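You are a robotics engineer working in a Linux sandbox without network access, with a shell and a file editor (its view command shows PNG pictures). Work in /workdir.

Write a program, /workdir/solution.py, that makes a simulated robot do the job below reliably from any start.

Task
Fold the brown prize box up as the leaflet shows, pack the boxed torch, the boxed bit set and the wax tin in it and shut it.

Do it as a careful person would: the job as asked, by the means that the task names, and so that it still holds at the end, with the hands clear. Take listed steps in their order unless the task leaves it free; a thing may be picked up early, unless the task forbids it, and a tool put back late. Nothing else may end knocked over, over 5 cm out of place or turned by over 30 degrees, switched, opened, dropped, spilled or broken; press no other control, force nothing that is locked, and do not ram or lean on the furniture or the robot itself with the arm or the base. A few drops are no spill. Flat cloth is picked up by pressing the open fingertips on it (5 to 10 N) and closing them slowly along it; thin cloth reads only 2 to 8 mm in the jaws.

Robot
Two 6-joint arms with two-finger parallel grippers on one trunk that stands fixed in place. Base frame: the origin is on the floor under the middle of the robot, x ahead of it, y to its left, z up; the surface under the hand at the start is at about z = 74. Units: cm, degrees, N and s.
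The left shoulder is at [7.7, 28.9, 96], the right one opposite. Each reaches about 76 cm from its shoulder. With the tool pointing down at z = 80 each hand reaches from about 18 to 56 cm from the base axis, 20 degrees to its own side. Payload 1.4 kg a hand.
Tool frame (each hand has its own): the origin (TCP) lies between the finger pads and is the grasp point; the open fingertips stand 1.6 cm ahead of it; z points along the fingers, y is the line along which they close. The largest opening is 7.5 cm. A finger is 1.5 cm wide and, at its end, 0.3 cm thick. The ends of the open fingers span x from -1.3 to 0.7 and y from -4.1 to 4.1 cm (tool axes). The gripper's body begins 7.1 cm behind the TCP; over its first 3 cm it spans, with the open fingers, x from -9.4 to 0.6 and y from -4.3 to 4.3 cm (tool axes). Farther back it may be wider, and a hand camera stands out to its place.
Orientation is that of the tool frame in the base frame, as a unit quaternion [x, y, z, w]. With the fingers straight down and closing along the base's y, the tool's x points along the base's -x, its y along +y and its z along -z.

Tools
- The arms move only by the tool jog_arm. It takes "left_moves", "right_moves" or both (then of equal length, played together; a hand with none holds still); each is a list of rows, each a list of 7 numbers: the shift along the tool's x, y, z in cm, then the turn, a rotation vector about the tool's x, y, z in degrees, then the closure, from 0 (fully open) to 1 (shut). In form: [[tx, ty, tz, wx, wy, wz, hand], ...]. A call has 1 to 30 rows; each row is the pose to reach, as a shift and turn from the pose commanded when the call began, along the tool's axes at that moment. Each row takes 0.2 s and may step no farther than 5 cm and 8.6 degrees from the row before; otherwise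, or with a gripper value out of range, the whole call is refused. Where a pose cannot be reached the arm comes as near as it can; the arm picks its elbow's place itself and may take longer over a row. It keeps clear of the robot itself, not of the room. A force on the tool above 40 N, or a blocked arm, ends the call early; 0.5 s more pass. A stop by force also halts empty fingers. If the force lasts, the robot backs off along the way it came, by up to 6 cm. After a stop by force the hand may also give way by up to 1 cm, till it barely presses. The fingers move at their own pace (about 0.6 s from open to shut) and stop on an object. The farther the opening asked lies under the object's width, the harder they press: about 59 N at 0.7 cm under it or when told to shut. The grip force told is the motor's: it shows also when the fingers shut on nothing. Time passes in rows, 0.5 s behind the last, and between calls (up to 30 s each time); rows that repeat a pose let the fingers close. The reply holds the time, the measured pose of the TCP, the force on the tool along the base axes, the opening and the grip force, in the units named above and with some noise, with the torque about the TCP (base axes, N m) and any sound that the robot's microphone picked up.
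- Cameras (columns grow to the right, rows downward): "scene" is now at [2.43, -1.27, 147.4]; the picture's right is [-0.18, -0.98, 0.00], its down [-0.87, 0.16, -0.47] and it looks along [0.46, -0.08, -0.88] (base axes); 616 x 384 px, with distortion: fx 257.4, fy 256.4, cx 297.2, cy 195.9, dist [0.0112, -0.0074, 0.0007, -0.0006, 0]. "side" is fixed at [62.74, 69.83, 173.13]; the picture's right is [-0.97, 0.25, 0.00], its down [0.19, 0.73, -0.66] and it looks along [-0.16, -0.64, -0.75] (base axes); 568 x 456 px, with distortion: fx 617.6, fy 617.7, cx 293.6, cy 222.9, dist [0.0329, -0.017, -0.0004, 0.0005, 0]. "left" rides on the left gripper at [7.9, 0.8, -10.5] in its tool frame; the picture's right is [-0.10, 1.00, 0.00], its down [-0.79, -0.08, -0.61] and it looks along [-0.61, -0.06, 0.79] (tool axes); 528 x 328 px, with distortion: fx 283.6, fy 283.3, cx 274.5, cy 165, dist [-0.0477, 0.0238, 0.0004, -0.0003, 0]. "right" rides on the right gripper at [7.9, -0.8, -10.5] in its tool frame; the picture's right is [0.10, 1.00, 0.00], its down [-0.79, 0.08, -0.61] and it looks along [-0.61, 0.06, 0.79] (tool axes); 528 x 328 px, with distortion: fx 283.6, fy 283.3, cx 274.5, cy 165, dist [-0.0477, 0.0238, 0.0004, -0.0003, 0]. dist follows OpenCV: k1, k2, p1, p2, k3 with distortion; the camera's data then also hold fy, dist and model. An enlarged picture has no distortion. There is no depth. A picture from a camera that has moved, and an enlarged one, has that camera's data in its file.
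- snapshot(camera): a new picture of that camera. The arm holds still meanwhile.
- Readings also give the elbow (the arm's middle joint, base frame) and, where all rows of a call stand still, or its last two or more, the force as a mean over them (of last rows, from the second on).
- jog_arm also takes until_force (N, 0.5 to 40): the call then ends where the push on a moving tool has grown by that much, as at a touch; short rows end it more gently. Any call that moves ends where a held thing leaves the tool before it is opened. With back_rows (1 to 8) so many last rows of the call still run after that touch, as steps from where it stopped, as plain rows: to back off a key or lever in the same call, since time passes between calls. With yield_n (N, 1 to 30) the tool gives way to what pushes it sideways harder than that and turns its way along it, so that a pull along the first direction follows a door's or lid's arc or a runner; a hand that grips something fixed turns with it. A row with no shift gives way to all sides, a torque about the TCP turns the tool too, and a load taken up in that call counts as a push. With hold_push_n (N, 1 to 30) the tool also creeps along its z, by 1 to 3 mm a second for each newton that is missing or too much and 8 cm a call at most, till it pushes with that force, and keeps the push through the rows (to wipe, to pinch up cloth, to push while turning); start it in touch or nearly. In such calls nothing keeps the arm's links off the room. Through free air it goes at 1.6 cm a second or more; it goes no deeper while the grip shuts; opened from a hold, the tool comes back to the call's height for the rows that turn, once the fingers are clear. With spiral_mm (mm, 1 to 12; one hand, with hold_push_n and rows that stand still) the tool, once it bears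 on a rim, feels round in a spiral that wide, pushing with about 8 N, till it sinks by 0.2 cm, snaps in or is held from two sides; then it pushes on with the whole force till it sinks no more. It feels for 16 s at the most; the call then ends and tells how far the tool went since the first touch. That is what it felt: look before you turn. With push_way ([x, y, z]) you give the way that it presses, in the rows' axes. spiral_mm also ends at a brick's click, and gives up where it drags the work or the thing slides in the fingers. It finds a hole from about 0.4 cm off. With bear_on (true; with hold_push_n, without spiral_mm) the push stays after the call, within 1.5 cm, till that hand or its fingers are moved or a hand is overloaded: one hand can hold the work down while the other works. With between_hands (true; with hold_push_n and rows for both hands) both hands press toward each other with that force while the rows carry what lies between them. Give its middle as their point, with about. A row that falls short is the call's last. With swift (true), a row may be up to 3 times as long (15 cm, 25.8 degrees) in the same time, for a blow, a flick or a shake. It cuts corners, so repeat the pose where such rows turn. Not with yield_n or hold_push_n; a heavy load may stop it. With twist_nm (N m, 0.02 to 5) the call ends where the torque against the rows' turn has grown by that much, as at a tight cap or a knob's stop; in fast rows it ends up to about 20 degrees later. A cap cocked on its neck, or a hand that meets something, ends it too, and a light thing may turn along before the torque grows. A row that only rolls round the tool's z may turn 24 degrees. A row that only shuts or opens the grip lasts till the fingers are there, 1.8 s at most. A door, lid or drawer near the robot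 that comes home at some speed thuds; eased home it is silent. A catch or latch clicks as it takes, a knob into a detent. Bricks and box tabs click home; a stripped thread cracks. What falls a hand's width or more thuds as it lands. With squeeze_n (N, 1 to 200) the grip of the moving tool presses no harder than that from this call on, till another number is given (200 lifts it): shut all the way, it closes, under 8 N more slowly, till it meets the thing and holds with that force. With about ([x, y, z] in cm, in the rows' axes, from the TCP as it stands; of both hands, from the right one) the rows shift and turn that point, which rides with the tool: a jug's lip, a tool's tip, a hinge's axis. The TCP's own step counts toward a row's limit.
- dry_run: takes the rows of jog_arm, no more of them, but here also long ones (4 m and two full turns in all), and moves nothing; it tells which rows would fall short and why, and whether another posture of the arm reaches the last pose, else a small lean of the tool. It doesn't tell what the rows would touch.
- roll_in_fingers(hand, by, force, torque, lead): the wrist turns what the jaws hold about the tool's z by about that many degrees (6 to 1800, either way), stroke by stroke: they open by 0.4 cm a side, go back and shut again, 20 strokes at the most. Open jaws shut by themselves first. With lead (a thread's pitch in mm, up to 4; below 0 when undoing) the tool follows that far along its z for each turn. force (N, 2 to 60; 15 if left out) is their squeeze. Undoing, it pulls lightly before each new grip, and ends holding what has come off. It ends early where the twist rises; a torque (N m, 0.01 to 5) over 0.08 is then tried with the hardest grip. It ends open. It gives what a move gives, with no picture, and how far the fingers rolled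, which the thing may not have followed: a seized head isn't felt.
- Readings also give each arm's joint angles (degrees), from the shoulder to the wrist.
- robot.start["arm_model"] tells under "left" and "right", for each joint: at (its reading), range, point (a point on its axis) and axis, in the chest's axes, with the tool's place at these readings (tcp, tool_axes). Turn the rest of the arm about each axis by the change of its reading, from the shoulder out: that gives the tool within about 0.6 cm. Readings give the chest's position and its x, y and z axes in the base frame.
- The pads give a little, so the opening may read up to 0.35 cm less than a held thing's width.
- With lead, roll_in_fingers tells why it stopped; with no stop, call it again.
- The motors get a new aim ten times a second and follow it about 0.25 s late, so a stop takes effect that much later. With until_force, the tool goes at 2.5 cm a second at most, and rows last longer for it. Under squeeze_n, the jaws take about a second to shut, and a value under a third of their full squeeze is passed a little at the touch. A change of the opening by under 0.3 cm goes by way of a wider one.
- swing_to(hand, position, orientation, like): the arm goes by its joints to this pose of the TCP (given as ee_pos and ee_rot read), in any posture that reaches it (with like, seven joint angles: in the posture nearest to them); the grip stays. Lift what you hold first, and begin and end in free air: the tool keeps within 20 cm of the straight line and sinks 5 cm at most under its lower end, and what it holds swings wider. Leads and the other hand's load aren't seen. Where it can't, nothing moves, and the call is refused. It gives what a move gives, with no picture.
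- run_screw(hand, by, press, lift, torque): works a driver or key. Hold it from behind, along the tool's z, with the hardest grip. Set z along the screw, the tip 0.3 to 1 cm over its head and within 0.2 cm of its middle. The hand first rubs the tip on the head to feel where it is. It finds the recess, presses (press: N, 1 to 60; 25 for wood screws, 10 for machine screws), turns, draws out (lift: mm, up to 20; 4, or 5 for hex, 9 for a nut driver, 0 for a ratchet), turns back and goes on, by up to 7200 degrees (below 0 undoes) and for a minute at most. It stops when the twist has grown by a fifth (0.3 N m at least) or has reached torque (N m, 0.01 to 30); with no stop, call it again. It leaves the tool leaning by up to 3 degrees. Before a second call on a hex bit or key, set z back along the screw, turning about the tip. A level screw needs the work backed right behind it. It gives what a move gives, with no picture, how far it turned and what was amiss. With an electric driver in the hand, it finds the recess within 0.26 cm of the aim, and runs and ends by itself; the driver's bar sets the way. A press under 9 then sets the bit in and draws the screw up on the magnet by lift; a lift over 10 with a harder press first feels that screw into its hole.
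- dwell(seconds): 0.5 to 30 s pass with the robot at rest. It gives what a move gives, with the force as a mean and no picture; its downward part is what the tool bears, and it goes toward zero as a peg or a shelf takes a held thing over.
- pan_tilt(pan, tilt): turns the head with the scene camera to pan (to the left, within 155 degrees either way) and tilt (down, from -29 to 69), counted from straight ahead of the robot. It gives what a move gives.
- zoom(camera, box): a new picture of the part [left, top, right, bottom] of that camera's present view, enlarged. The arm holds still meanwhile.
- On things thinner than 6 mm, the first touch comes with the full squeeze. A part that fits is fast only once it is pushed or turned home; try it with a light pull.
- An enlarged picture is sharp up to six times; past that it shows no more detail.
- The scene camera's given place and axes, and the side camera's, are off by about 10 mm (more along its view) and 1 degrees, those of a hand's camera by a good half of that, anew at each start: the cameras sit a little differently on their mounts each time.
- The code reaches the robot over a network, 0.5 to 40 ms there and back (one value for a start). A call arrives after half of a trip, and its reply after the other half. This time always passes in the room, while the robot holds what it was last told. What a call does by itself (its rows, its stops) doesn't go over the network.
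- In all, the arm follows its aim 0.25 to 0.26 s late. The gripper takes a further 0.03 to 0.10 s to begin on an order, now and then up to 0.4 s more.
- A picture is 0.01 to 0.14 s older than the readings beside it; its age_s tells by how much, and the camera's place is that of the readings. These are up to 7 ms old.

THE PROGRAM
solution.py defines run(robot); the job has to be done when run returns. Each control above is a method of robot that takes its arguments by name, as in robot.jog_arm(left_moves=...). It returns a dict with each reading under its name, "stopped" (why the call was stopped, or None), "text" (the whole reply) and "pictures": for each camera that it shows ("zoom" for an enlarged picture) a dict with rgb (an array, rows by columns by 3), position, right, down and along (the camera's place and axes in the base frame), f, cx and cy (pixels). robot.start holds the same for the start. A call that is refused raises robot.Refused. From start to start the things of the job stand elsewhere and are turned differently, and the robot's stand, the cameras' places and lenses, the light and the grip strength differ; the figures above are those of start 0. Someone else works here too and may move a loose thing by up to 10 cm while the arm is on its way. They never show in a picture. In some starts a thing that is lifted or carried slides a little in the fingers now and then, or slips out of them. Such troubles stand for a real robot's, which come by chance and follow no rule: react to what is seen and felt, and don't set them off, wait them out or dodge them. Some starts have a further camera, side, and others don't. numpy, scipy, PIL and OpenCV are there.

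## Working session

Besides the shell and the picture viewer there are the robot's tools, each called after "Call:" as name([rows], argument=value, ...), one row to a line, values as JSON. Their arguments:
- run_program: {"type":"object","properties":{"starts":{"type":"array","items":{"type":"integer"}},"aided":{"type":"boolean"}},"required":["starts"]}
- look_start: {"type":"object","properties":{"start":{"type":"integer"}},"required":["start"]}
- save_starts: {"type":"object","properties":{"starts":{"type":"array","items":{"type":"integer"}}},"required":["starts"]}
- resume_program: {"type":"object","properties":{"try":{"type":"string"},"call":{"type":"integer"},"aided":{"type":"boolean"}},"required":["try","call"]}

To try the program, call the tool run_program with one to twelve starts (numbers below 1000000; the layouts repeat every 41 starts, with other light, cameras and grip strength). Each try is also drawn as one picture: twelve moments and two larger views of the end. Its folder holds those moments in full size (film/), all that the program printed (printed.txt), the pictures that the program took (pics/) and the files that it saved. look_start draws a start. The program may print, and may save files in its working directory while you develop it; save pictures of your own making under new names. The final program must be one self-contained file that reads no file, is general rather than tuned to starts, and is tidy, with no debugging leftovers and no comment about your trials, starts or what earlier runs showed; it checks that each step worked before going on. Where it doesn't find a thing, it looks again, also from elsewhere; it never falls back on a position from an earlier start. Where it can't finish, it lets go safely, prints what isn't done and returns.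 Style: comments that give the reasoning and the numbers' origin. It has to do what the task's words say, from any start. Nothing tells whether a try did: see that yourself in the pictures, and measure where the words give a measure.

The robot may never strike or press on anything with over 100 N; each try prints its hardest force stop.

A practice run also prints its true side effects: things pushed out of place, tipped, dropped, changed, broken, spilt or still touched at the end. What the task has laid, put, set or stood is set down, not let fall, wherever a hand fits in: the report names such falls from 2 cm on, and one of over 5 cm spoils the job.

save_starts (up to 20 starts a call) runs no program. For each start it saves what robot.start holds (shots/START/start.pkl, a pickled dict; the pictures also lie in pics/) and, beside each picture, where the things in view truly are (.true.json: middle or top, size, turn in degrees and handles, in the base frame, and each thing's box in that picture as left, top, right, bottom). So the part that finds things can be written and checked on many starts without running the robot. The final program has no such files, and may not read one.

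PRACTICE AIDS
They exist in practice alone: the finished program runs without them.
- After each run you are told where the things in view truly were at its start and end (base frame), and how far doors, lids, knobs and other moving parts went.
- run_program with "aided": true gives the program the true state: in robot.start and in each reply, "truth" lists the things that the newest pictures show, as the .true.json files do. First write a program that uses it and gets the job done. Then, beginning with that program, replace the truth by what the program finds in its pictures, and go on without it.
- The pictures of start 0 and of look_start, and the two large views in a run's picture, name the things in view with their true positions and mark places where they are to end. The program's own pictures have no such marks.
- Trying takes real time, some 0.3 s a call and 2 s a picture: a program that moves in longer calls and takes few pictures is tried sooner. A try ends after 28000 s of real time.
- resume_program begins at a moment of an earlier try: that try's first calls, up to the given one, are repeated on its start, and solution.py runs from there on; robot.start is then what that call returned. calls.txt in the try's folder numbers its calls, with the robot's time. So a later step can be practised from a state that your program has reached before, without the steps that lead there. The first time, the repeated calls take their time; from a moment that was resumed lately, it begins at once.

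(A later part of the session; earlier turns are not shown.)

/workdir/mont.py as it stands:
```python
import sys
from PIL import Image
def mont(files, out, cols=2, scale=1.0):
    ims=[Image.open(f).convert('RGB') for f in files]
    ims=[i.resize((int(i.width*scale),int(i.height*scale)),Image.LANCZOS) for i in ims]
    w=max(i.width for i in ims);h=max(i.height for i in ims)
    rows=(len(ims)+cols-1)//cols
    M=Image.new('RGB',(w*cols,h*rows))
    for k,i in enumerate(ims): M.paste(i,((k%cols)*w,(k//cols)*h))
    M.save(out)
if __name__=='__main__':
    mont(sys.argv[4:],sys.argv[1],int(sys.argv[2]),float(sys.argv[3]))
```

View /workdir/tmp/a.png

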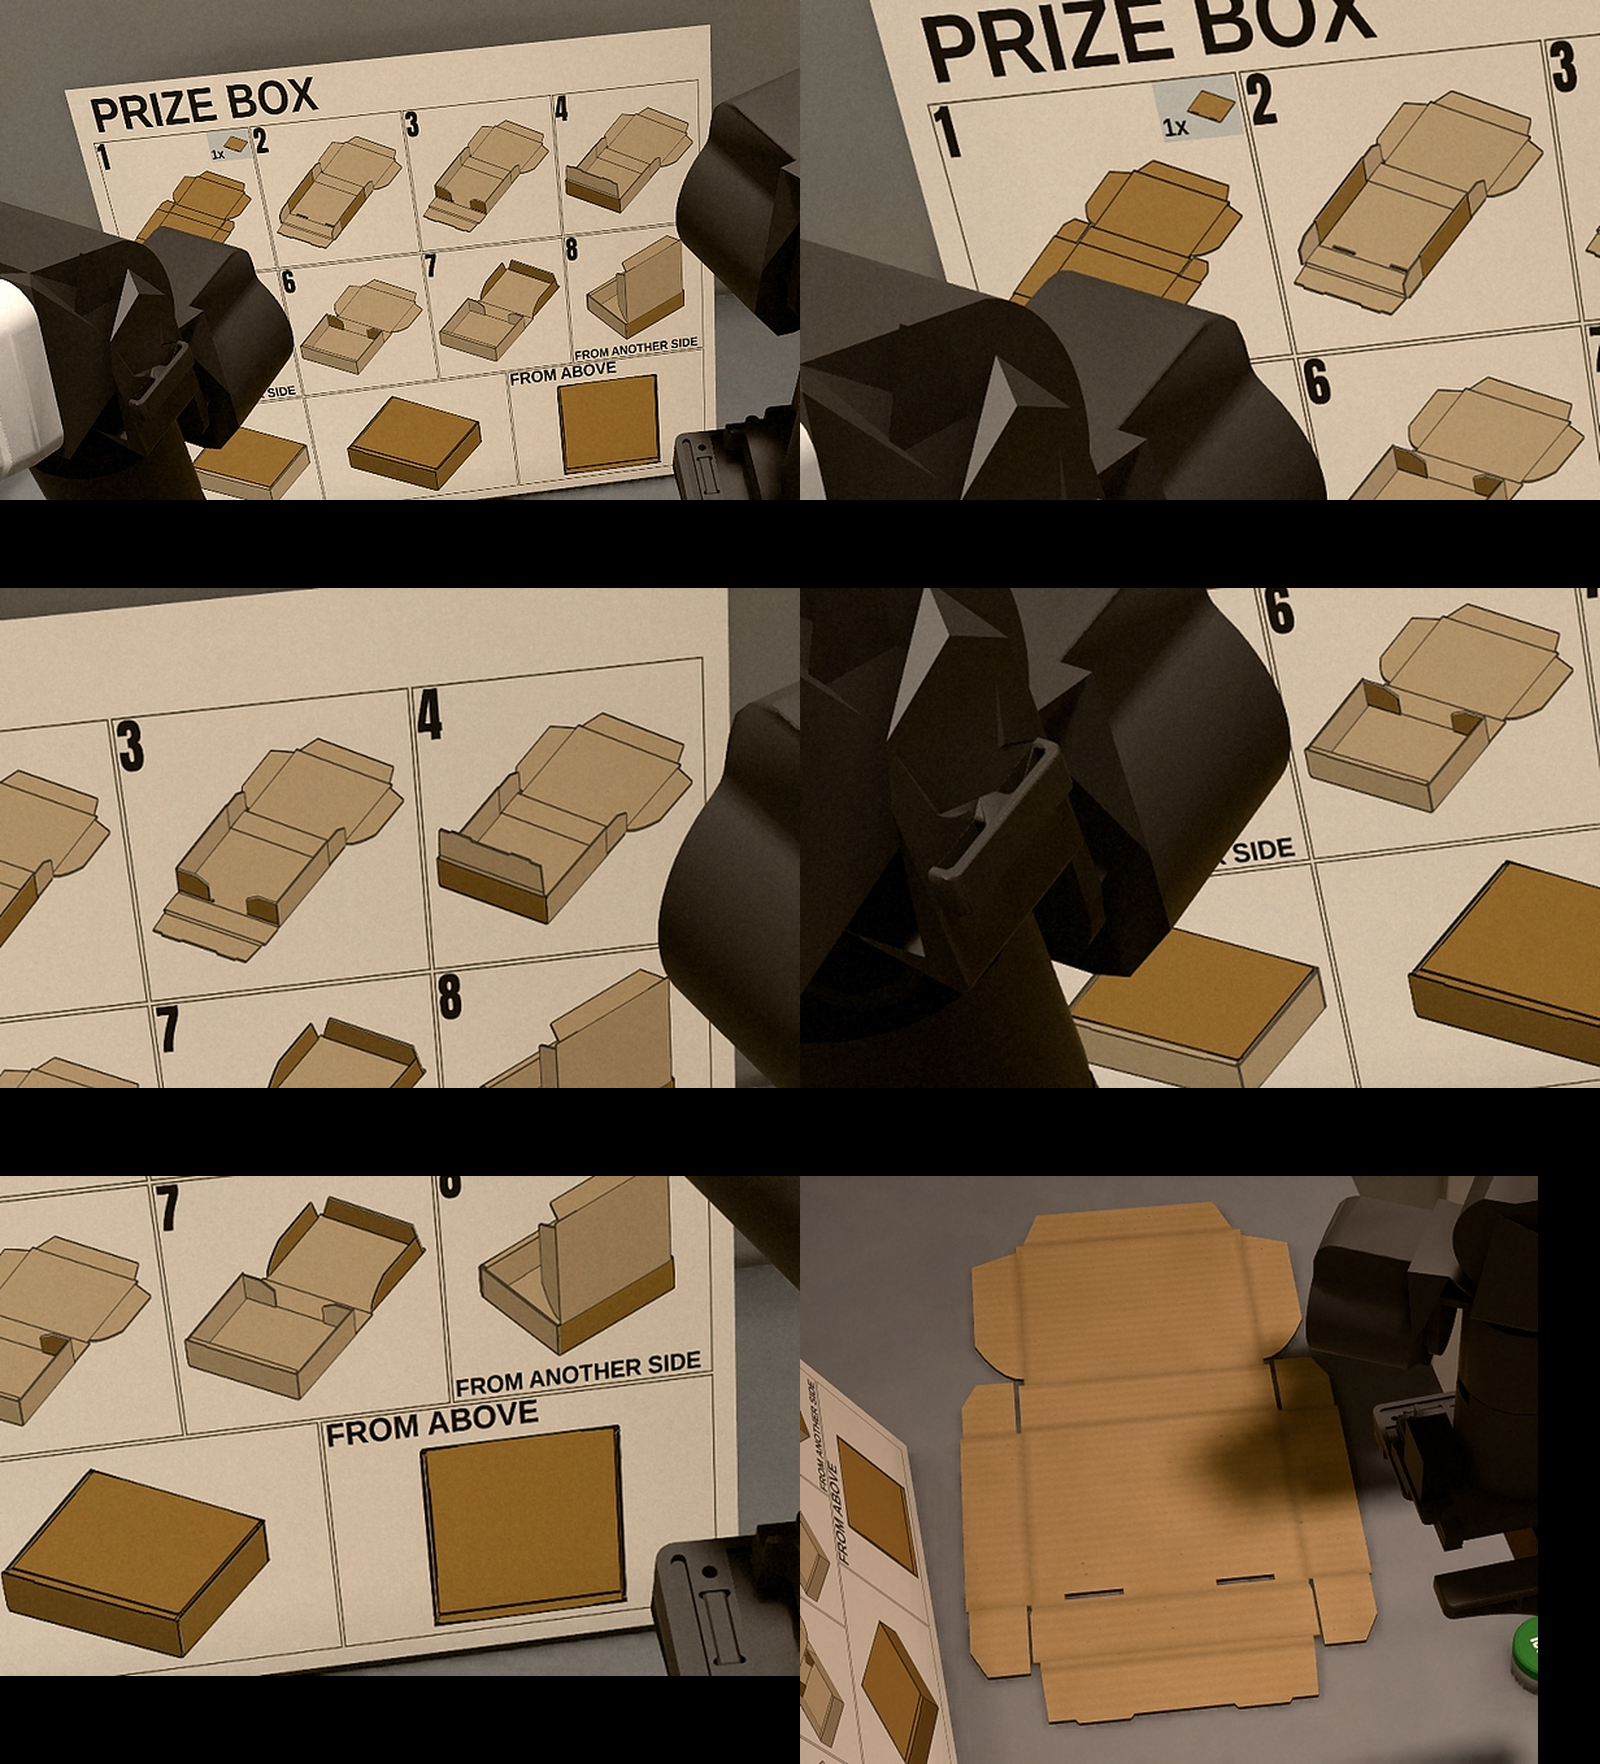

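```bash
cd /workdir && cat > tmp/lay.py <<'EOF'
import json,glob,pickle
for s in range(20):
    T={}
    for f in sorted(glob.glob(f'shots/{s}/pics/*.true.json')):
        for t in json.load(open(f))['things']: T[t['name']]=t
    st=pickle.load(open(f'shots/{s}/start.pkl','rb'))
    print(s, list(st['pictures']), st['head pan, tilt'], st['chest position'])
    for n in ['brown prize box','boxed torch','boxed bit set','wax tin']:
        t=T.get(n)
        print('    ',n,t and (t['centre'],t['size'],t['yaw']), end='')
    print()
    print('     ',[k.replace('brown prize box ','') for k in T if k not in ['brown prize box','boxed torch','boxed bit set','wax tin']])
EOF
python3 tmp/lay.py; python3 mont.py tmp/a.png 3 1 shots/{0,1,2,3,4,5,6,7,8,9,10,11}/pics/000_scene.png
```

```text
0 ['scene', 'right', 'left', 'side'] [-10.3, 61.9] [-0.0, -0.0, 95.98]
     brown prize box ([49.1, -15.5, 74.1], [17.3, 15.3, 0.3], 173.0)     boxed torch ([52.1, 10.9, 75.3], [9.8, 3.2, 2.6], -61.0)     boxed bit set ([43.3, 13.5, 75.0], [6.6, 4.2, 2.0], 120.0)     wax tin ([28.7, 2.6, 75.0], [4.7, 4.7, 2.0], -83.0)
      ['inside', 'right front ear', 'steel ball', 'right back ear', 'right side', 'teal cell', 'inner wall', 'wall top', 'thumb nut', 'front wall', 'right lid wing']
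1 ['scene', 'right', 'left', 'side'] [6.4, 58.6] [-0.02, -0.01, 95.99]
     brown prize box ([50.6, -4.4, 74.1], [17.3, 15.3, 0.3], 169.0)     boxed torch ([43.5, 27.8, 75.3], [9.8, 3.2, 2.6], 159.0)     boxed bit set ([41.0, 17.2, 75.0], [6.6, 4.2, 2.0], 133.0)     wax tin ([53.1, 16.5, 75.0], [4.7, 4.7, 2.0], 89.0)
      ['inside', 'right back ear', 'right side', 'right front ear', 'right lid wing', 'back wall', 'lid', 'inner wall', 'wall top', 'front wall', 'steel ball']
2 ['scene', 'right', 'left', 'side'] [6.1, 62.0] [-0.0, 0.0, 95.98]
     brown prize box ([36.6, -7.3, 74.1], [17.3, 15.3, 0.3], -177.0)     boxed torch ([52.9, 19.3, 75.3], [9.8, 3.2, 2.6], 51.0)     boxed bit set ([33.6, 14.9, 75.0], [6.6, 4.2, 2.0], 17.0)     wax tin ([23.4, 13.2, 75.0], [4.7, 4.7, 2.0], -109.0)
      ['inside', 'right side', 'right front ear', 'front wall', 'wall top', 'right back ear', 'steel ball', 'inner wall', 'teal cell', 'back wall']
3 ['scene', 'right', 'left', 'side'] [-0.9, 58.2] [-0.01, -0.0, 96.0]
     brown prize box ([44.1, -9.5, 74.1], [17.3, 15.3, 0.3], 164.0)     boxed torch ([60.5, 13.4, 75.3], [9.8, 3.2, 2.6], -9.0)     boxed bit set ([48.6, 12.7, 75.0], [6.6, 4.2, 2.0], 90.0)     wax tin ([38.0, 15.5, 75.0], [4.7, 4.7, 2.0], -103.0)
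      ['inside', 'steel ball', 'right front ear', 'teal cell', 'inner wall', 'wall top', 'thumb nut', 'front wall', 'right side', 'right back ear']
4 ['scene', 'right', 'left', 'side'] [15.9, 52.4] [0.01, 0.0, 96.0]
     brown prize box ([38.7, -6.0, 74.1], [17.3, 15.3, 0.3], -178.0)     boxed torch ([57.4, 26.3, 75.3], [9.8, 3.2, 2.6], -166.0)     boxed bit set ([50.1, 18.5, 75.0], [6.6, 4.2, 2.0], 159.0)     wax tin ([36.0, 24.6, 75.0], [4.7, 4.7, 2.0], -71.0)
      ['inside', 'right side', 'right back ear', 'back wall', 'right front ear', 'inner wall', 'front wall', 'steel ball', 'right lid wing', 'wall top', 'lid', 'left side']
5 ['scene', 'right', 'left', 'side'] [-7.1, 59.3] [0.0, 0.01, 96.0]
     brown prize box ([44.5, -18.5, 74.1], [17.3, 15.3, 0.3], 177.0)     boxed torch ([57.9, 14.8, 75.3], [9.8, 3.2, 2.6], -135.0)     boxed bit set ([42.7, 14.7, 75.0], [6.6, 4.2, 2.0], 172.0)     wax tin ([44.6, 4.7, 75.0], [4.7, 4.7, 2.0], 171.0)
      ['inside', 'right side', 'right front ear', 'right back ear', 'front wall', 'wall top', 'inner wall', 'back wall', 'steel ball', 'right lid wing', 'left side', 'left front ear']
6 ['scene', 'right', 'left', 'side'] [-6.1, 62.4] [0.02, 0.01, 96.0]
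     brown prize box ([41.7, -7.8, 74.1], [17.3, 15.3, 0.3], 170.0)     boxed torch ([61.3, 22.3, 75.3], [9.8, 3.2, 2.6], -26.0)     boxed bit set ([44.5, 15.1, 75.0], [6.6, 4.2, 2.0], 113.0)     wax tin ([32.6, 22.3, 75.0], [4.7, 4.7, 2.0], 81.0)
      ['inside', 'right side', 'right back ear', 'back wall', 'steel ball', 'right front ear', 'right lid wing', 'lid', 'front wall', 'teal cell', 'wall top']
7 ['scene', 'right', 'left', 'side'] [9.2, 60.2] [0.0, -0.01, 96.0]
     brown prize box ([43.5, -7.5, 74.1], [17.3, 15.3, 0.3], -177.0)     boxed torch ([53.2, 10.6, 75.3], [9.8, 3.2, 2.6], -22.0)     boxed bit set ([38.7, 13.6, 75.0], [6.6, 4.2, 2.0], -152.0)     wax tin ([57.6, 19.9, 75.0], [4.7, 4.7, 2.0], -107.0)
      ['inside', 'right side', 'right front ear', 'right back ear', 'front wall', 'wall top', 'back wall', 'inner wall', 'right lid wing', 'left side', 'lid', 'left front ear']
8 ['scene', 'right', 'left', 'side'] [21.8, 62.7] [0.0, 0.01, 96.0]
     brown prize box ([40.2, -3.1, 74.1], [17.3, 15.3, 0.3], -168.0)     boxed torch ([54.1, 18.7, 75.3], [9.8, 3.2, 2.6], -163.0)     boxed bit set ([40.6, 27.6, 75.0], [6.6, 4.2, 2.0], 106.0)     wax tin ([55.7, 27.3, 75.0], [4.7, 4.7, 2.0], 100.0)
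      ['inside', 'inner wall', 'wall top', 'steel ball', 'front wall', 'right side', 'right front ear', 'right back ear', 'left front ear', 'teal cell', 'thumb nut']
9 ['scene', 'right', 'left', 'side'] [-48.9, 61.4] [-0.0, 0.01, 96.0]
     brown prize box ([31.5, -35.4, 74.1], [17.3, 15.3, 0.3], 131.0)     boxed torch ([65.2, -20.0, 75.3], [9.8, 3.2, 2.6], -86.0)     boxed bit set ([53.9, -22.5, 75.0], [6.6, 4.2, 2.0], 162.0)     wax tin ([41.9, -9.8, 75.0], [4.7, 4.7, 2.0], 122.0)
      ['inside', 'back wall', 'right back ear', 'right side', 'lid', 'left back ear', 'front wall', 'left side', 'right front ear', 'wall top', 'left lid wing', 'inner wall']
10 ['scene', 'right', 'left', 'side'] [-8.9, 60.6] [-0.01, -0.01, 96.0]
     brown prize box ([43.9, -12.5, 74.1], [17.3, 15.3, 0.3], -163.0)     boxed torch ([42.1, 11.4, 75.3], [9.8, 3.2, 2.6], 2.0)     boxed bit set ([53.3, 21.5, 75.0], [6.6, 4.2, 2.0], 78.0)     wax tin ([54.4, 10.0, 75.0], [4.7, 4.7, 2.0], -104.0)
      ['inside', 'right side', 'right front ear', 'front wall', 'wall top', 'right back ear', 'steel ball', 'inner wall', 'back wall', 'teal cell', 'thumb nut']
11 ['scene', 'right', 'left', 'side'] [7.6, 59.2] [0.01, 0.01, 95.98]
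     brown prize box ([45.7, -12.9, 74.1], [17.3, 15.3, 0.3], 180.0)     boxed torch ([34.8, 23.8, 75.3], [9.8, 3.2, 2.6], 65.0)     boxed bit set ([52.1, 19.7, 75.0], [6.6, 4.2, 2.0], -27.0)     wax tin ([37.3, 9.2, 75.0], [4.7, 4.7, 2.0], 137.0)
      ['inside', 'steel ball', 'right side', 'teal cell', 'right back ear', 'right front ear', 'thumb nut', 'inner wall', 'back wall', 'control board']
12 ['scene', 'right', 'left', 'side'] [-4.5, 56.0] [-0.01, -0.0, 95.99]
     brown prize box ([41.4, -19.1, 74.1], [17.3, 15.3, 0.3], -160.0)     boxed torch ([48.9, 20.2, 75.3], [9.8, 3.2, 2.6], 10.0)     boxed bit set ([48.3, 9.0, 75.0], [6.6, 4.2, 2.0], -77.0)     wax tin ([38.5, 5.4, 75.0], [4.7, 4.7, 2.0], -42.0)
      ['inside', 'right side', 'thumb nut', 'right front ear', 'front wall', 'right back ear', 'steel ball', 'back wall', 'wall top']
13 ['scene', 'right', 'left', 'side'] [10.1, 59.0] [-0.0, -0.01, 96.02]
     brown prize box ([47.3, -10.1, 74.1], [17.3, 15.3, 0.3], 171.0)     boxed torch ([54.9, 20.5, 75.3], [9.8, 3.2, 2.6], -165.0)     boxed bit set ([43.3, 22.5, 75.0], [6.6, 4.2, 2.0], -42.0)     wax tin ([42.3, 13.8, 75.0], [4.7, 4.7, 2.0], -8.0)
      ['inside', 'right back ear', 'right side', 'right lid wing', 'right front ear', 'thumb nut', 'back wall', 'lid', 'front wall', 'steel ball', 'wall top']
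14 ['scene', 'right', 'left', 'side'] [-2.3, 64.4] [0.02, 0.01, 96.0]
     brown prize box ([37.2, -7.3, 74.1], [17.3, 15.3, 0.3], 177.0)     boxed torch ([50.1, 17.0, 75.3], [9.8, 3.2, 2.6], 160.0)     boxed bit set ([48.9, 26.0, 75.0], [6.6, 4.2, 2.0], 94.0)     wax tin ([28.5, 23.2, 75.0], [4.7, 4.7, 2.0], 115.0)
      ['inside', 'right side', 'right front ear', 'front wall', 'wall top', 'right back ear', 'inner wall', 'back wall', 'steel ball', 'left side', 'left front ear']
15 ['scene', 'right', 'left', 'side'] [13.2, 62.7] [0.01, 0.01, 96.01]
     brown prize box ([36.0, -8.9, 74.1], [17.3, 15.3, 0.3], -176.0)     boxed torch ([51.0, 28.3, 75.3], [9.8, 3.2, 2.6], -35.0)     boxed bit set ([40.3, 25.7, 75.0], [6.6, 4.2, 2.0], -70.0)     wax tin ([31.8, 18.0, 75.0], [4.7, 4.7, 2.0], -8.0)
      ['inside', 'right front ear', 'front wall', 'wall top', 'right side', 'inner wall', 'steel ball', 'teal cell', 'thumb nut', 'right back ear', 'left front ear']
16 ['scene', 'right', 'left', 'side'] [10.1, 61.2] [-0.0, -0.01, 96.02]
     brown prize box ([40.1, -11.9, 74.1], [17.3, 15.3, 0.3], -177.0)     boxed torch ([54.6, 19.0, 75.3], [9.8, 3.2, 2.6], -179.0)     boxed bit set ([30.2, 15.0, 75.0], [6.6, 4.2, 2.0], -155.0)     wax tin ([40.4, 21.6, 75.0], [4.7, 4.7, 2.0], 174.0)
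      ['inside', 'right side', 'right front ear', 'right back ear', 'front wall', 'steel ball', 'wall top', 'inner wall', 'back wall', 'teal cell', 'thumb nut']
17 ['scene', 'right', 'left', 'side'] [3.7, 57.0] [-0.0, 0.01, 96.02]
     brown prize box ([42.4, -6.5, 74.1], [17.3, 15.3, 0.3], -178.0)     boxed torch ([66.4, 14.8, 75.3], [9.8, 3.2, 2.6], -32.0)     boxed bit set ([41.6, 14.2, 75.0], [6.6, 4.2, 2.0], 145.0)     wax tin ([51.8, 18.1, 75.0], [4.7, 4.7, 2.0], 72.0)
      ['inside', 'steel ball', 'right side', 'right back ear', 'teal cell', 'right front ear', 'thumb nut', 'inner wall', 'wall top', 'front wall']
18 ['scene', 'right', 'left', 'side'] [9.1, 57.1] [-0.0, -0.01, 95.98]
     brown prize box ([41.5, -15.0, 74.1], [17.3, 15.3, 0.3], 180.0)     boxed torch ([44.2, 17.5, 75.3], [9.8, 3.2, 2.6], -172.0)     boxed bit set ([50.6, 8.4, 75.0], [6.6, 4.2, 2.0], -101.0)     wax tin ([58.8, 17.4, 75.0], [4.7, 4.7, 2.0], 27.0)
      ['inside', 'right side', 'right front ear', 'front wall', 'right back ear', 'wall top', 'inner wall', 'back wall', 'left side', 'steel ball', 'left front ear', 'right lid wing']
19 ['scene', 'right', 'left', 'side'] [5.8, 54.3] [0.01, -0.01, 95.99]
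     brown prize box ([35.8, -17.9, 74.1], [17.3, 15.3, 0.3], 159.0)     boxed torch ([53.9, 16.6, 75.3], [9.8, 3.2, 2.6], -37.0)     boxed bit set ([41.5, 9.3, 75.0], [6.6, 4.2, 2.0], 51.0)     wax tin ([32.8, 5.8, 75.0], [4.7, 4.7, 2.0], -38.0)
      ['inside', 'steel ball', 'teal cell', 'right side', 'right front ear', 'front wall', 'wall top', 'inner wall', 'thumb nut', 'control board']
```

View /workdir/tmp/a.png

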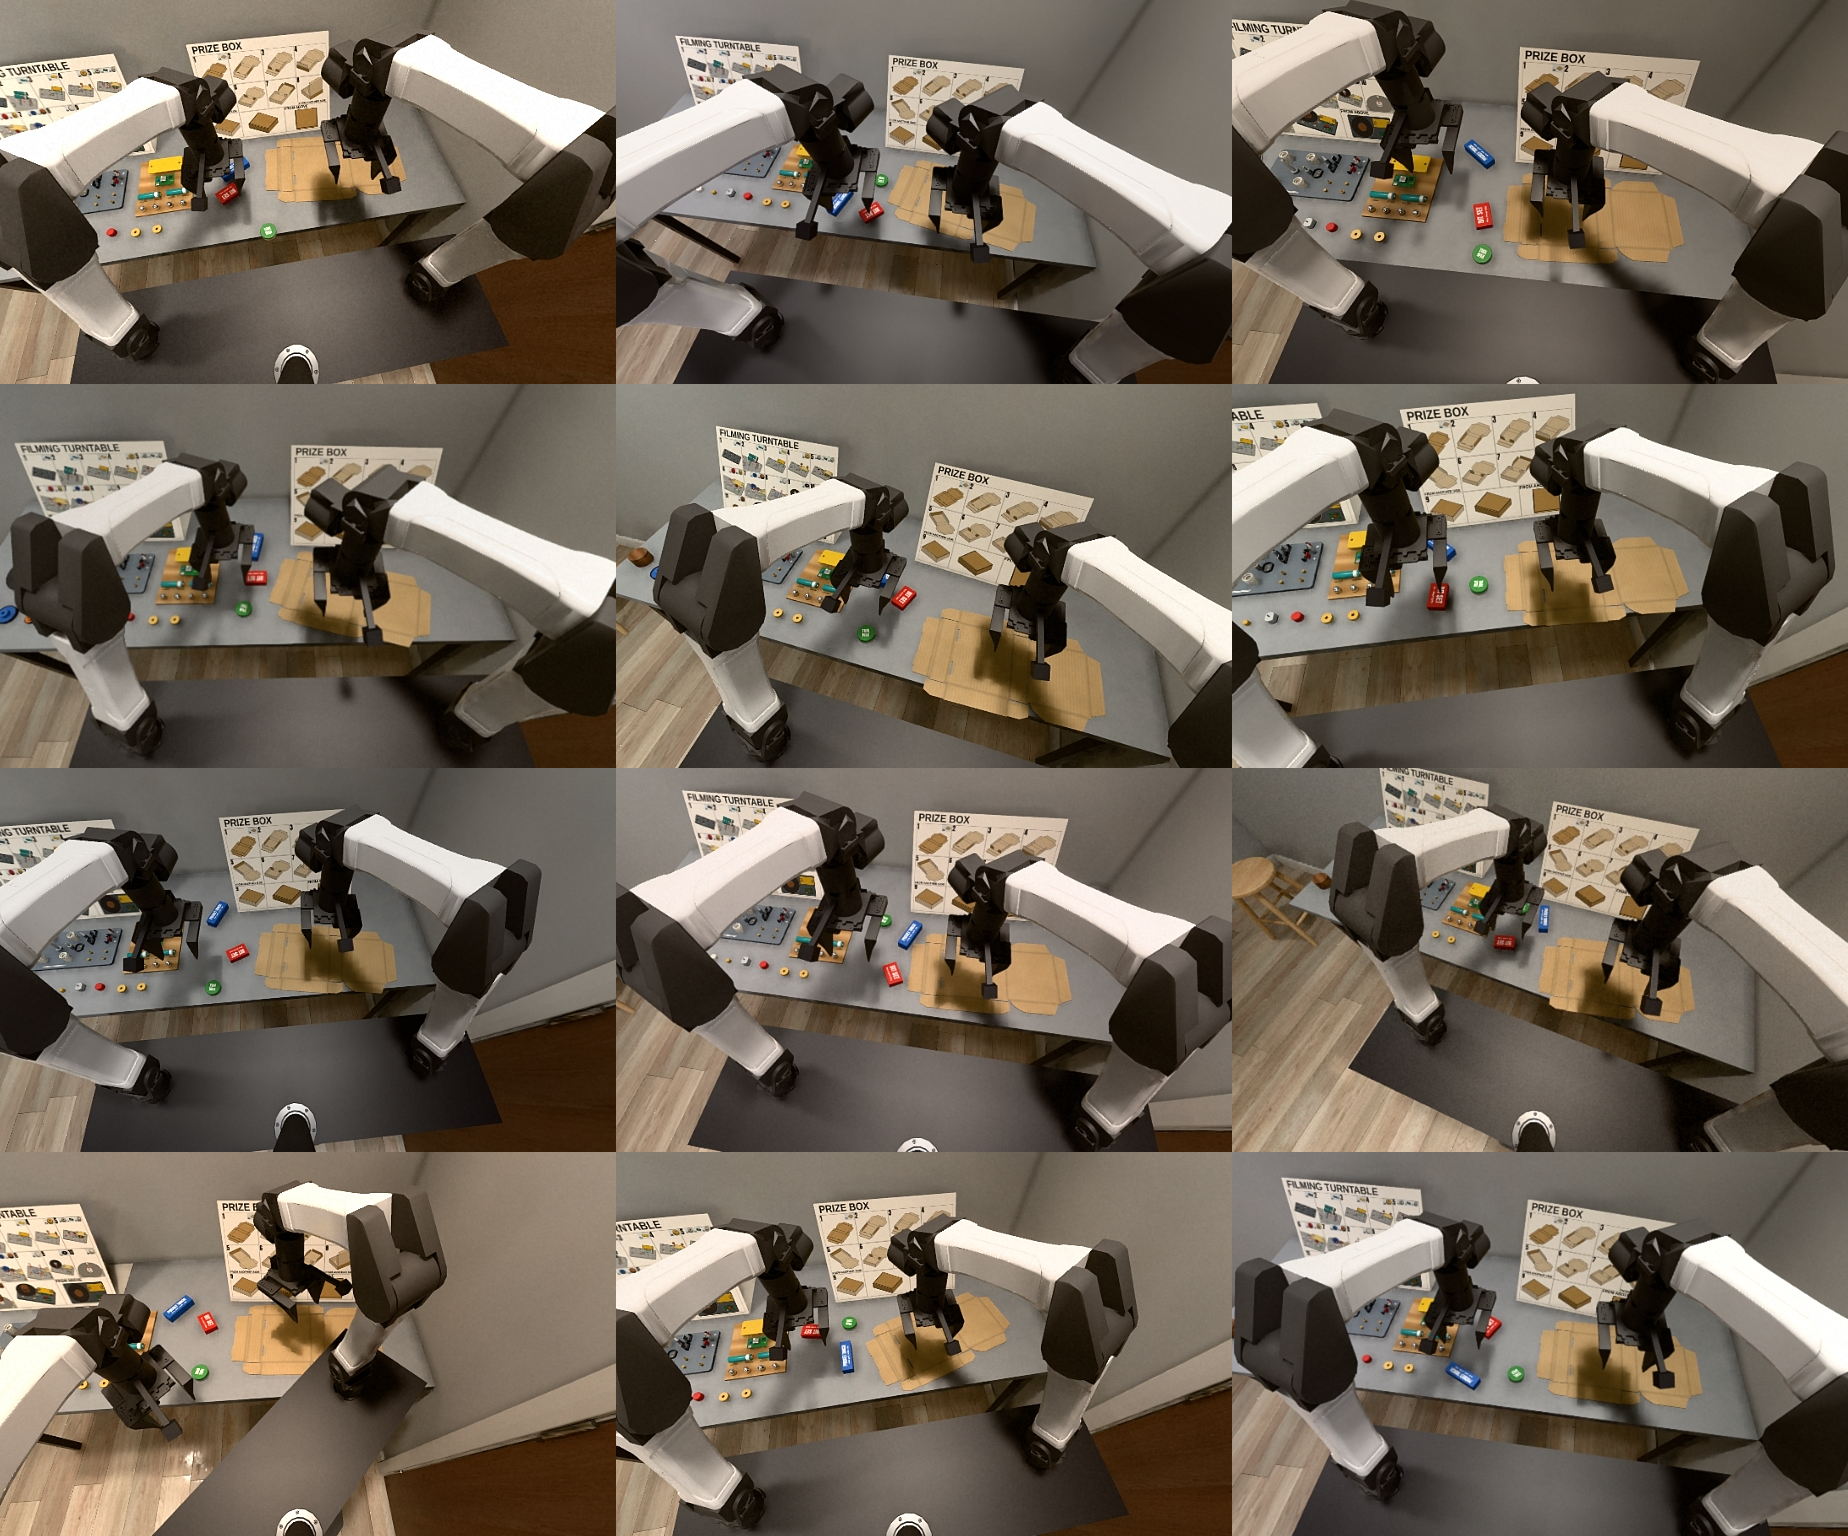

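```bash
cd /workdir && cat > tmp/geo.py <<'EOF'
import json,glob,numpy as np,collections
D=collections.defaultdict(lambda: collections.defaultdict(list))
for s in range(20):
    T={}
    for f in sorted(glob.glob(f'shots/{s}/pics/*.true.json')):
        for t in json.load(open(f))['things']: T[t['name']]=t
    b=T['brown prize box'];a=np.radians(b['yaw']-180);c=np.array(b['centre'])
    R=np.array([[np.cos(a),-np.sin(a),0],[np.sin(a),np.cos(a),0],[0,0,1]])
    for n,t in T.items():
        if n.startswith('brown prize box '):
            for k in ('centre','pivot','top'):
                if k in t: D[n][k].append(R.T@(np.array(t[k])-c))
            if 'handles' in t: D[n]['h'].append(R.T@(np.array(t['handles'][0])-c))
            if 'axis' in t: D[n]['axis'].append(R.T@np.array(t['axis']))
            if 'now' in t: D[n]['now'].append([t['now']]+t['shut_open'])
for n in D:
    print(n[16:],len(D[n]['centre']),{k:np.round(np.mean(v,0),2).tolist() for k,v in D[n].items() if len(v)})
EOF
python3 tmp/geo.py; python3 -c "import cv2,scipy,numpy,sys;print(cv2.__version__,scipy.__version__,numpy.__version__,sys.version)"; pip list 2>/dev/null | head -40; which gcc g++ cc
cat > solution.py <<'EOF'
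import numpy as np, pickle, time
from scipy.spatial.transform import Rotation as Rot
def Rm(q): return Rot.from_quat(q).as_matrix()
def run(robot):
    s = robot.start
    cmd = {h:(np.array(s[h+'_ee_pos']), Rm(s[h+'_ee_rot'])) for h in ('left','right')}
    def go(h,p,R,g):
        p0,R0=cmd[h]
        d=R0.T@(np.array(p)-p0); w=np.degrees(Rot.from_matrix(R0.T@R).as_rotvec())
        n=int(max(np.linalg.norm(d)/3,np.linalg.norm(w)/8,1))+1
        rows=[[*(d*k/n),*(w*k/n),g] for k in range(1,n+1)]
        print('DRY',robot.dry_run(**{h+'_moves':rows})['text'])
        r=robot.jog_arm(**{h+'_moves':rows})
        cmd[h]=(np.array(p,float),R)
        print('CMD',h,p,np.round(Rot.from_matrix(R).as_quat(),3),list(r['pictures']));print(r['text'])
        return r
    D=np.diag([-1.,1,-1])
    Z=lambda a:Rot.from_euler('z',a,degrees=True).as_matrix()
    X=lambda a:Rot.from_euler('x',a,degrees=True).as_matrix()
    go('right',[30,-35,100],D,0)
    def zoomat(cam,P,w):
        c=s['pictures'][cam]; d=np.array(P)-c['position']
        u=c['cx']+c['f']*d@c['right']/(d@c['along']); v=c['cy']+c['f']*d@c['down']/(d@c['along'])
        H,W=c['rgb'].shape[:2]
        robot.zoom(camera=cam,box=[u-w/2,v-w/2*H/W,u+w/2,v+w/2*H/W])
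    go('left',[45,10,85],D,0); zoomat('side',[45,10,92],190)
    go('left',[45,10,85],Z(90)@D,0); zoomat('side',[45,10,92],190)
    go('left',[45,10,85],Z(90)@D,1); zoomat('side',[45,10,92],190)
    go('left',[42,0,90],X(-50)@D,1); zoomat('side',[45,5,95],190);zoomat('scene',[42,5,95],110)
    go('left',[42,0,90],X(-50)@Z(-90)@D,1); zoomat('side',[45,5,95],190);zoomat('scene',[42,5,95],110)
EOF
```

```text
inside 0 {'top': [-0.01, -0.16, 0.2]}
right front ear 20 {'centre': [-10.69, 9.88, 0.0], 'pivot': [-10.77, 7.33, 0.0], 'h': [-10.28, 11.84, 0.0], 'axis': [1.0, 0.0, 0.0], 'now': [0.0, 90.0, 0.0]}
right back ear 19 {'centre': [-10.7, -9.66, 0.0], 'pivot': [-10.78, -7.33, 0.0], 'h': [-10.28, -11.36, 0.0], 'axis': [-1.0, 0.0, 0.0], 'now': [0.0, 90.0, 0.0]}
right side 20 {'centre': [-10.71, -0.01, 0.0], 'pivot': [-8.66, 0.01, 0.0], 'axis': [-0.0, 1.0, 0.0], 'now': [0.0, 90.0, 0.0]}
inner wall 17 {'centre': [-0.01, 14.47, 0.0], 'pivot': [-0.01, 12.45, 0.0], 'h': [-0.0, 15.66, 0.0], 'axis': [1.0, 0.0, 0.0], 'now': [0.0, 90.0, 0.0]}
wall top 19 {'centre': [-0.01, 12.12, 0.0], 'pivot': [-0.01, 11.76, 0.0], 'axis': [1.0, 0.0, 0.0], 'now': [0.0, 90.0, 0.0]}
front wall 19 {'centre': [-0.01, 9.73, 0.0], 'pivot': [-0.01, 7.67, 0.0], 'axis': [1.0, 0.0, 0.0], 'now': [0.0, 90.0, 0.0]}
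right lid wing 8 {'centre': [-9.8, -19.2, 0.0], 'pivot': [-8.23, -18.95, 0.0], 'h': [-10.74, -20.07, 0.0], 'axis': [0.0, 1.0, 0.0], 'now': [0.0, 90.0, 0.0]}
back wall 14 {'centre': [-0.02, -9.74, 0.0], 'pivot': [-0.03, -7.66, 0.0], 'axis': [-1.0, 0.0, 0.0], 'now': [0.0, 90.0, 0.0]}
lid 6 {'centre': [-0.05, -18.94, 0.0], 'pivot': [-0.04, -11.76, 0.0], 'axis': [-1.0, 0.0, 0.0], 'now': [0.0, 90.0, 0.0]}
left side 6 {'centre': [10.71, -0.0, 0.0], 'pivot': [8.65, -0.02, 0.0], 'axis': [0.0, -1.0, 0.0], 'now': [0.0, 90.0, 0.0]}
left front ear 6 {'centre': [10.67, 9.9, 0.0], 'pivot': [10.76, 7.33, 0.0], 'h': [9.83, 11.87, 0.0], 'axis': [1.0, 0.0, 0.0], 'now': [0.0, 90.0, 0.0]}
left back ear 1 {'centre': [10.74, -9.6, 0.0], 'pivot': [10.79, -7.26, 0.0], 'h': [9.93, -11.28, 0.0], 'axis': [-1.0, -0.01, 0.0], 'now': [0.0, 90.0, 0.0]}
left lid wing 1 {'centre': [9.85, -19.16, 0.0], 'pivot': [8.26, -18.84, 0.0], 'h': [10.83, -20.01, 0.0], 'axis': [0.01, -1.0, 0.0], 'now': [0.0, 90.0, 0.0]}
4.12.0 1.16.1 2.3.5 3.13.15 (main, Aug  5 2026, 12:25:43) [GCC 15.3.0]
which: no gcc in (/usr/local/sbin:/usr/local/bin:/usr/sbin:/usr/bin:/sbin:/bin)
which: no g++ in (/usr/local/sbin:/usr/local/bin:/usr/sbin:/usr/bin:/sbin:/bin)
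which: no cc in (/usr/local/sbin:/usr/local/bin:/usr/sbin:/usr/bin:/sbin:/bin)
```

Call:
run_program(starts=[0])

```text
start 0: the program ran to its end; ended at 14 s after 19 calls; force stops 0; side effects: none; picture: runs/003_start0/film.png
truly, at the start (base frame, cm): brown prize box middle [49.1, -15.5, 74.1], turned 173.0 degrees; boxed torch middle [52.1, 10.9, 75.3], turned -61.0 degrees; brown prize box inside top [49.0, -15.7, 74.3], turned 173.0 degrees; boxed bit set middle [43.3, 13.5, 75.0], turned 120.0 degrees; wax tin middle [28.7, 2.6, 75.0], turned -83.0 degrees; brown prize box right front ear middle [39.6, -4.5, 74.1], turned to -0.0 degrees (shut 90.0, open 0.0); steel ball middle [42.3, 27.0, 75.9], turned -90.0 degrees; brown prize box right back ear middle [37.3, -23.9, 74.1], turned to 0.0 degrees (shut 90.0, open 0.0); brown prize box right side middle [38.4, -14.3, 74.1], turned to 0.0 degrees (shut 90.0, open 0.0); steel ball middle [42.3, 31.0, 75.9], turned -90.0 degrees; teal cell middle [46.5, 28.8, 75.7], turned -90.0 degrees; brown prize box inner wall middle [50.8, -1.2, 74.1], turned to 0.0 degrees (shut 90.0, open 0.0); brown prize box wall top middle [50.5, -3.5, 74.1], turned to 0.0 degrees (shut 90.0, open 0.0); thumb nut middle [35.2, 34.5, 74.6], turned -90.0 degrees; brown prize box front wall middle [50.2, -5.9, 74.1], turned to -0.0 degrees (shut 90.0, open 0.0); brown prize box right lid wing middle [37.1, -33.5, 74.1], turned to 0.0 degrees (shut 90.0, open 0.0)
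truly, at the end (base frame, cm): brown prize box middle [49.1, -15.5, 74.1], turned 173.0 degrees; boxed torch middle [52.1, 10.9, 75.3], turned -61.0 degrees; brown prize box inside top [49.0, -15.7, 74.3], turned 173.0 degrees; boxed bit set middle [43.3, 13.5, 75.0], turned 120.0 degrees; wax tin middle [28.7, 2.6, 75.0], turned -83.0 degrees; brown prize box right front ear middle [39.6, -4.5, 74.1], turned to -0.0 degrees (shut 90.0, open 0.0); brown prize box inner wall middle [50.8, -1.2, 74.1], turned to 0.0 degrees (shut 90.0, open 0.0); brown prize box wall top middle [50.5, -3.5, 74.1], turned to 0.0 degrees (shut 90.0, open 0.0); brown prize box front wall middle [50.2, -5.9, 74.1], turned to -0.0 degrees (shut 90.0, open 0.0); brown prize box right side middle [38.4, -14.3, 74.1], turned to 0.0 degrees (shut 90.0, open 0.0); brown prize box left front ear middle [60.8, -7.0, 74.1], turned to -0.0 degrees (shut 90.0, open 0.0); brown prize box right lid wing middle [37.1, -33.5, 74.1], turned to 0.0 degrees (shut 90.0, open 0.0); brown prize box left side middle [59.7, -16.8, 74.1], turned to 0.0 degrees (shut 90.0, open 0.0); brown prize box right back ear middle [37.3, -23.9, 74.1], turned to 0.0 degrees (shut 90.0, open 0.0); steel ball middle [42.3, 27.0, 75.9], turned -90.0 degrees; brown prize box back wall middle [47.9, -25.2, 74.1], turned to -0.0 degrees (shut 90.0, open 0.0)
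truly, parts that move: brown prize box right front ear turns from 90 (shut) to 0 (open) degrees: -0 at the start, -0 to -0 on the way, -0 at the end; brown prize box right back ear turns from 90 (shut) to 0 (open) degrees: 0 at the start, 0 to 0 on the way, 0 at the end; brown prize box right side turns from 90 (shut) to 0 (open) degrees: 0 at the start, 0 to 0 on the way, 0 at the end; brown prize box inner wall turns from 90 (shut) to 0 (open) degrees: 0 at the start, 0 to 0 on the way, 0 at the end; brown prize box wall top turns from 90 (shut) to 0 (open) degrees: 0 at the start, 0 to 0 on the way, 0 at the end; brown prize box front wall turns from 90 (shut) to 0 (open) degrees: -0 at the start, -0 to -0 on the way, -0 at the end; brown prize box right lid wing turns from 90 (shut) to 0 (open) degrees: 0 at the start, 0 to 0 on the way, 0 at the end; brown prize box lid turns from 90 (shut) to 0 (open) degrees: 0 at the start, 0 to 0 on the way, 0 at the end
2, 84.41]
left_ee_rot: [-0.706, 0.708, 0.008, -0.001]
left_force: [6.0, -1.7, -0.1]
left_mean force: [6.1, -2.46, -0.67]
left_torque: [0.04, -0.02, -0.01]
left_opening: 0.0
left_gripper_force: 43.3
left_joint angles: [21.7, 38.3, 0.0, 84.5, 58.1, 90.3, 111.7]
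left_elbow: [23.11, 23.2, 116.7]
right_ee_pos: [29.53, -34.75, 100.19]
right_ee_rot: [0.002, 1.0, 0.001, -0.007]
right_force: [-3.2, 1.6, -2.5]
right_mean force: [-3.23, 1.28, -1.94]
right_torque: [0.04, 0.08, -0.02]
right_opening: 7.5
right_gripper_force: 0.0
right_joint angles: [-9.7, 3.3, 0.0, 96.4, 81.1, 90.0, -9.5]
right_elbow: [9.39, -30.6, 122.39]
left joints allow a turn about the tool's z of: [240.0, 0.0]
chest position: [-0.0, -0.0, 95.98]
chest axes: [[1.0, 0.0, 0.0], [0.0, 1.0, 0.0], [0.0, 0.0, 1.0]]
head pan, tilt: [-10.3, 61.9]
DRY every row is in reach
CMD left [42, 0, 90] [ 0.     0.906 -0.423  0.   ] []
time: 11.2
left_ee_pos: [42.12, 0.13, 90.27]
left_ee_rot: [-0.005, 0.908, -0.419, 0.008]
left_force: [-5.7, 1.9, 0.3]
left_torque: [0.06, 0.03, 0.08]
left_opening: 0.0
left_gripper_force: 42.5
left_joint angles: [23.1, 35.2, 0.0, 91.4, 27.3, 46.1, 34.4]
left_elbow: [21.9, 23.19, 117.61]
right_ee_pos: [29.52, -34.77, 100.2]
right_ee_rot: [0.002, 1.0, 0.001, -0.006]
right_force: [-3.6, 0.9, -2.1]
right_torque: [0.01, 0.1, -0.07]
right_opening: 7.5
right_gripper_force: 0.1
right_joint angles: [-9.7, 3.3, 0.0, 96.4, 81.1, 90.0, -9.5]
right_elbow: [9.5, -30.61, 122.42]
left joints allow a turn about the tool's z of: [160.0, -80.0]
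chest position: [-0.0, -0.0, 95.98]
chest axes: [[1.0, 0.0, 0.0], [0.0, 1.0, 0.0], [0.0, 0.0, 1.0]]
head pan, tilt: [-10.3, 61.9]
DRY every row is in reach
CMD left [42, 0, 90] [ 0.641  0.641 -0.299  0.299] []
time: 14.3
left_ee_pos: [42.02, 0.03, 89.52]
left_ee_rot: [0.635, 0.647, -0.306, 0.291]
left_force: [10.2, -4.7, -0.5]
left_torque: [0.1, 0.19, 0.04]
left_opening: 0.0
left_gripper_force: 42.5
left_joint angles: [28.9, 28.1, 0.0, 97.2, 25.6, 47.5, -48.5]
left_elbow: [18.61, 23.01, 119.29]
right_ee_pos: [29.54, -34.77, 100.21]
right_ee_rot: [0.002, 1.0, 0.001, -0.006]
right_force: [-2.7, 1.4, -1.6]
right_torque: [0.01, 0.03, -0.05]
right_opening: 7.5
right_gripper_force: 0.1
right_joint angles: [-9.7, 3.3, 0.0, 96.3, 81.1, 90.0, -9.5]
right_elbow: [9.5, -30.61, 122.42]
left joints allow a turn about the tool's z of: [70.0, -170.0]
chest position: [-0.0, -0.0, 95.98]
chest axes: [[1.0, 0.0, 0.0], [0.0, 1.0, 0.0], [0.0, 0.0, 1.0]]
head pan, tilt: [-10.3, 61.9]
```

```bash
cd /workdir; d=$(ls -d runs/* | tail -1); head -c 5000 $d/printed.txt; ls $d/pics | grep png; python3 mont.py tmp/a.png 3 1 $d/pics/*zoom.png
```

```text
DRY every row is in reach
CMD right [30, -35, 100] [0. 1. 0. 0.] []
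time: 1.8
left_ee_pos: [32.1, 10.22, 95.24]
left_ee_rot: [0.0, 1.0, 0.0, 0.008]
left_force: [0.1, 0.4, 0.2]
left_torque: [-0.01, -0.04, 0.01]
left_opening: 7.5
left_gripper_force: 0.1
left_joint angles: [33.2, 19.6, 0.0, 87.6, 72.1, 90.5, 33.2]
left_elbow: [15.09, 24.0, 120.88]
right_ee_pos: [29.49, -34.73, 100.17]
right_ee_rot: [0.001, 1.0, 0.002, -0.008]
right_force: [-4.9, 2.3, -3.7]
right_torque: [0.01, 0.06, -0.08]
right_opening: 7.5
right_gripper_force: 0.1
right_joint angles: [-9.7, 3.2, 0.0, 96.5, 81.2, 90.0, -9.5]
right_elbow: [9.39, -30.6, 122.39]
right joints allow a turn about the tool's z of: [130.0, -110.0]
chest position: [-0.0, -0.0, 95.98]
chest axes: [[1.0, 0.0, 0.0], [0.0, 1.0, 0.0], [0.0, 0.0, 1.0]]
head pan, tilt: [-10.3, 61.9]
DRY every row is in reach
CMD left [45, 10, 85] [0. 1. 0. 0.] []
time: 3.6
left_ee_pos: [45.3, 9.83, 85.56]
left_ee_rot: [-0.003, 1.0, 0.001, 0.009]
left_force: [-14.0, 6.8, -1.3]
left_torque: [-0.05, -0.08, -0.01]
left_opening: 7.5
left_gripper_force: 0.1
left_joint angles: [24.9, 51.6, 0.0, 58.5, 69.1, 90.6, 25.2]
left_elbow: [26.6, 20.38, 112.4]
right_ee_pos: [29.5, -34.74, 100.18]
right_ee_rot: [0.002, 1.0, 0.002, -0.007]
right_force: [-4.1, 2.2, -2.6]
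right_torque: [0.0, 0.09, -0.05]
right_opening: 7.5
right_gripper_force: 0.0
right_joint angles: [-9.7, 3.2, 0.0, 96.5, 81.1, 90.0, -9.5]
right_elbow: [9.39, -30.6, 122.39]
left joints allow a turn about the tool's z of: [150.0, -90.0]
chest position: [-0.0, -0.0, 95.98]
chest axes: [[1.0, 0.0, 0.0], [0.0, 1.0, 0.0], [0.0, 0.0, 1.0]]
head pan, tilt: [-10.3, 61.9]
DRY every row is in reach
CMD left [45, 10, 85] [-0.707  0.707  0.     0.   ] []
time: 6.6
left_ee_pos: [44.95, 10.28, 84.34]
left_ee_rot: [-0.706, 0.708, 0.009, 0.0]
left_force: [2.3, -1.0, -0.2]
left_torque: [-0.03, 0.0, -0.04]
left_opening: 7.5
left_gripper_force: 0.0
left_joint angles: [21.7, 38.4, 0.0, 84.4, 58.1, 90.4, 111.5]
left_elbow: [23.11, 23.2, 116.7]
right_ee_pos: [29.53, -34.75, 100.19]
right_ee_rot: [0.002, 1.0, 0.002, -0.007]
right_force: [-3.0, 1.7, -2.4]
right_torque: [0.04, 0.08, -0.04]
right_opening: 7.5
right_gripper_force: 0.0
right_joint angles: [-9.7, 3.2, 0.0, 96.4, 81.1, 90.0, -9.5]
right_elbow: [9.39, -30.6, 122.39]
left joints allow a turn about the tool's z of: [240.0, 0.0]
chest position: [-0.0, -0.0, 95.98]
chest axes: [[1.0, 0.0, 0.0], [0.0, 1.0, 0.0], [0.0, 0.0, 1.0]]
head pan, tilt: [-10.3, 61.9]
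DRY every row is in reach
CMD left [45, 10, 85] [-0.707  0.707  0.     0.   ] []
time: 8.0
left_ee_pos: [44.92, 10.2, 84.41]
left_ee_rot: [-0.706, 0.708, 0.008, -0.001]
left_force: [6.0, -1.7, -0.1]
left_mean force: [6.1, -2.46, -0.67]
left_torque: [0.04, -0.02, -0.01]
left_opening: 0.0
left_gripper_force: 43.3
left_joint angles: [21.7, 38.3, 0.0, 84.5, 58.1, 90.3, 111.7]
left_elbow: [23.11, 23.2, 116.7]
right_ee_pos: [29.53, -34.75, 100.19]
right_ee_rot: [0.002, 1.0, 0.001, -0.007]
right_force: [-3.2, 1.6, -2.5]
right_mean force: [-3.23, 1.28, -1.94]
right_torque: [0.04, 0.08, -0.02]
right_opening: 7.5
right_gripper_force: 0.0
right_joint angles: [-9.7, 3.3, 0.0, 96.4, 81.1, 90.0, -9.5]
right_elbow: [9.39, -30.6, 122.39]
left joints allow a turn about the tool's z of: [240.0, 0.0]
chest position: [-0.0, -0.0, 95.98]
chest axes: [[1.0, 0.0, 0.0], [0.0, 1.0, 0.0], [0.0, 0.0, 1.0]]
head pan, tilt: [-10.3, 61.9]
DRY every row is in reach
CMD left [42, 0, 90] [ 0.     0.906 -0.423  0.   ] []
time: 11.2
left_ee_pos: [42.12, 0.13, 90.27]
left_ee_rot: [-0.005, 0.908, -0.419, 0.008]
left_force: [-5.7, 1.9, 0.3]
left_torque: [0.06, 0.03, 0.08]
left_opening: 0.0
left_gripper_force: 42.5
left_joint angles: [23.1, 35.2, 0.0, 91.4, 27.3, 46.1, 34.4]
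left_elbow: [21.9, 23.19, 117.61]
right_ee_pos: [29.52, -34.77, 100.2]
right_ee_rot: [0.002, 1.0, 0.001, -0.006]
right_force: [-3.6, 0.9, -2.1]
right_torque: [0.01, 0.1, -0.07]
right_opening: 7.5
right_gripper_force: 0.1
right_joint angles: [-9.7, 3.3, 0.0, 96.4, 81.1, 90.0, -9.5]
right_elbow: [9.5, -30.61, 122.42]
left joints allow a turn about the tool's z of: [160.0, -80.0]
chest position: [-0.0, -0.0, 95.98]
chest axes: [[1.0, 0.0, 0.0], [0.0, 1.0, 0.0], [0.0, 0.0, 1.0]]
head pan, tilt: [-10.3, 61.9]
DRY every row is in reach
CMD left [42, 0, 90] [ 0.641  0.641 -0.299  0.299] []
time: 14.3
left_ee_pos: [42.02, 0.03, 89.52]
left_ee_rot: [0.635, 0.647, -0.306, 0.291]
left_force: [10.2, -4.7, -0.5]
left_torque: [0.1, 0.19, 0.04]
left_opening: 0.0
left_gripper_force: 42.5
left_joint angles: [28.9, 28.1, 0.0, 97.2, 25.6, 47.5, -48.5]
left_elbow: [18.61, 23.01, 119.29]
right_ee_pos: [29.54, -34.77, 100.21]
right_ee_rot: [0.002, 1.0, 0.001, -0.006]
right_force: [-2.7, 1.4, -1.6]
right_torque: [0.01, 0.03, -0.05]
right_opening: 7.5
right_gripper_force: 0.1
right_joint angles: [-9.7, 3.3, 0.0, 96.3, 81.1, 90.0, -9.5]
right_elbow: [9.5, -30.61, 122.42]
left joints allow a turn about the tool's z of: [70.0, -170.0]
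chest position: [-000_left.png
000_right.png
000_scene.png
000_side.png
005_zoom.png
009_zoom.png
012_zoom.png
015_zoom.png
016_zoom.png
020_zoom.png
021_zoom.png
```

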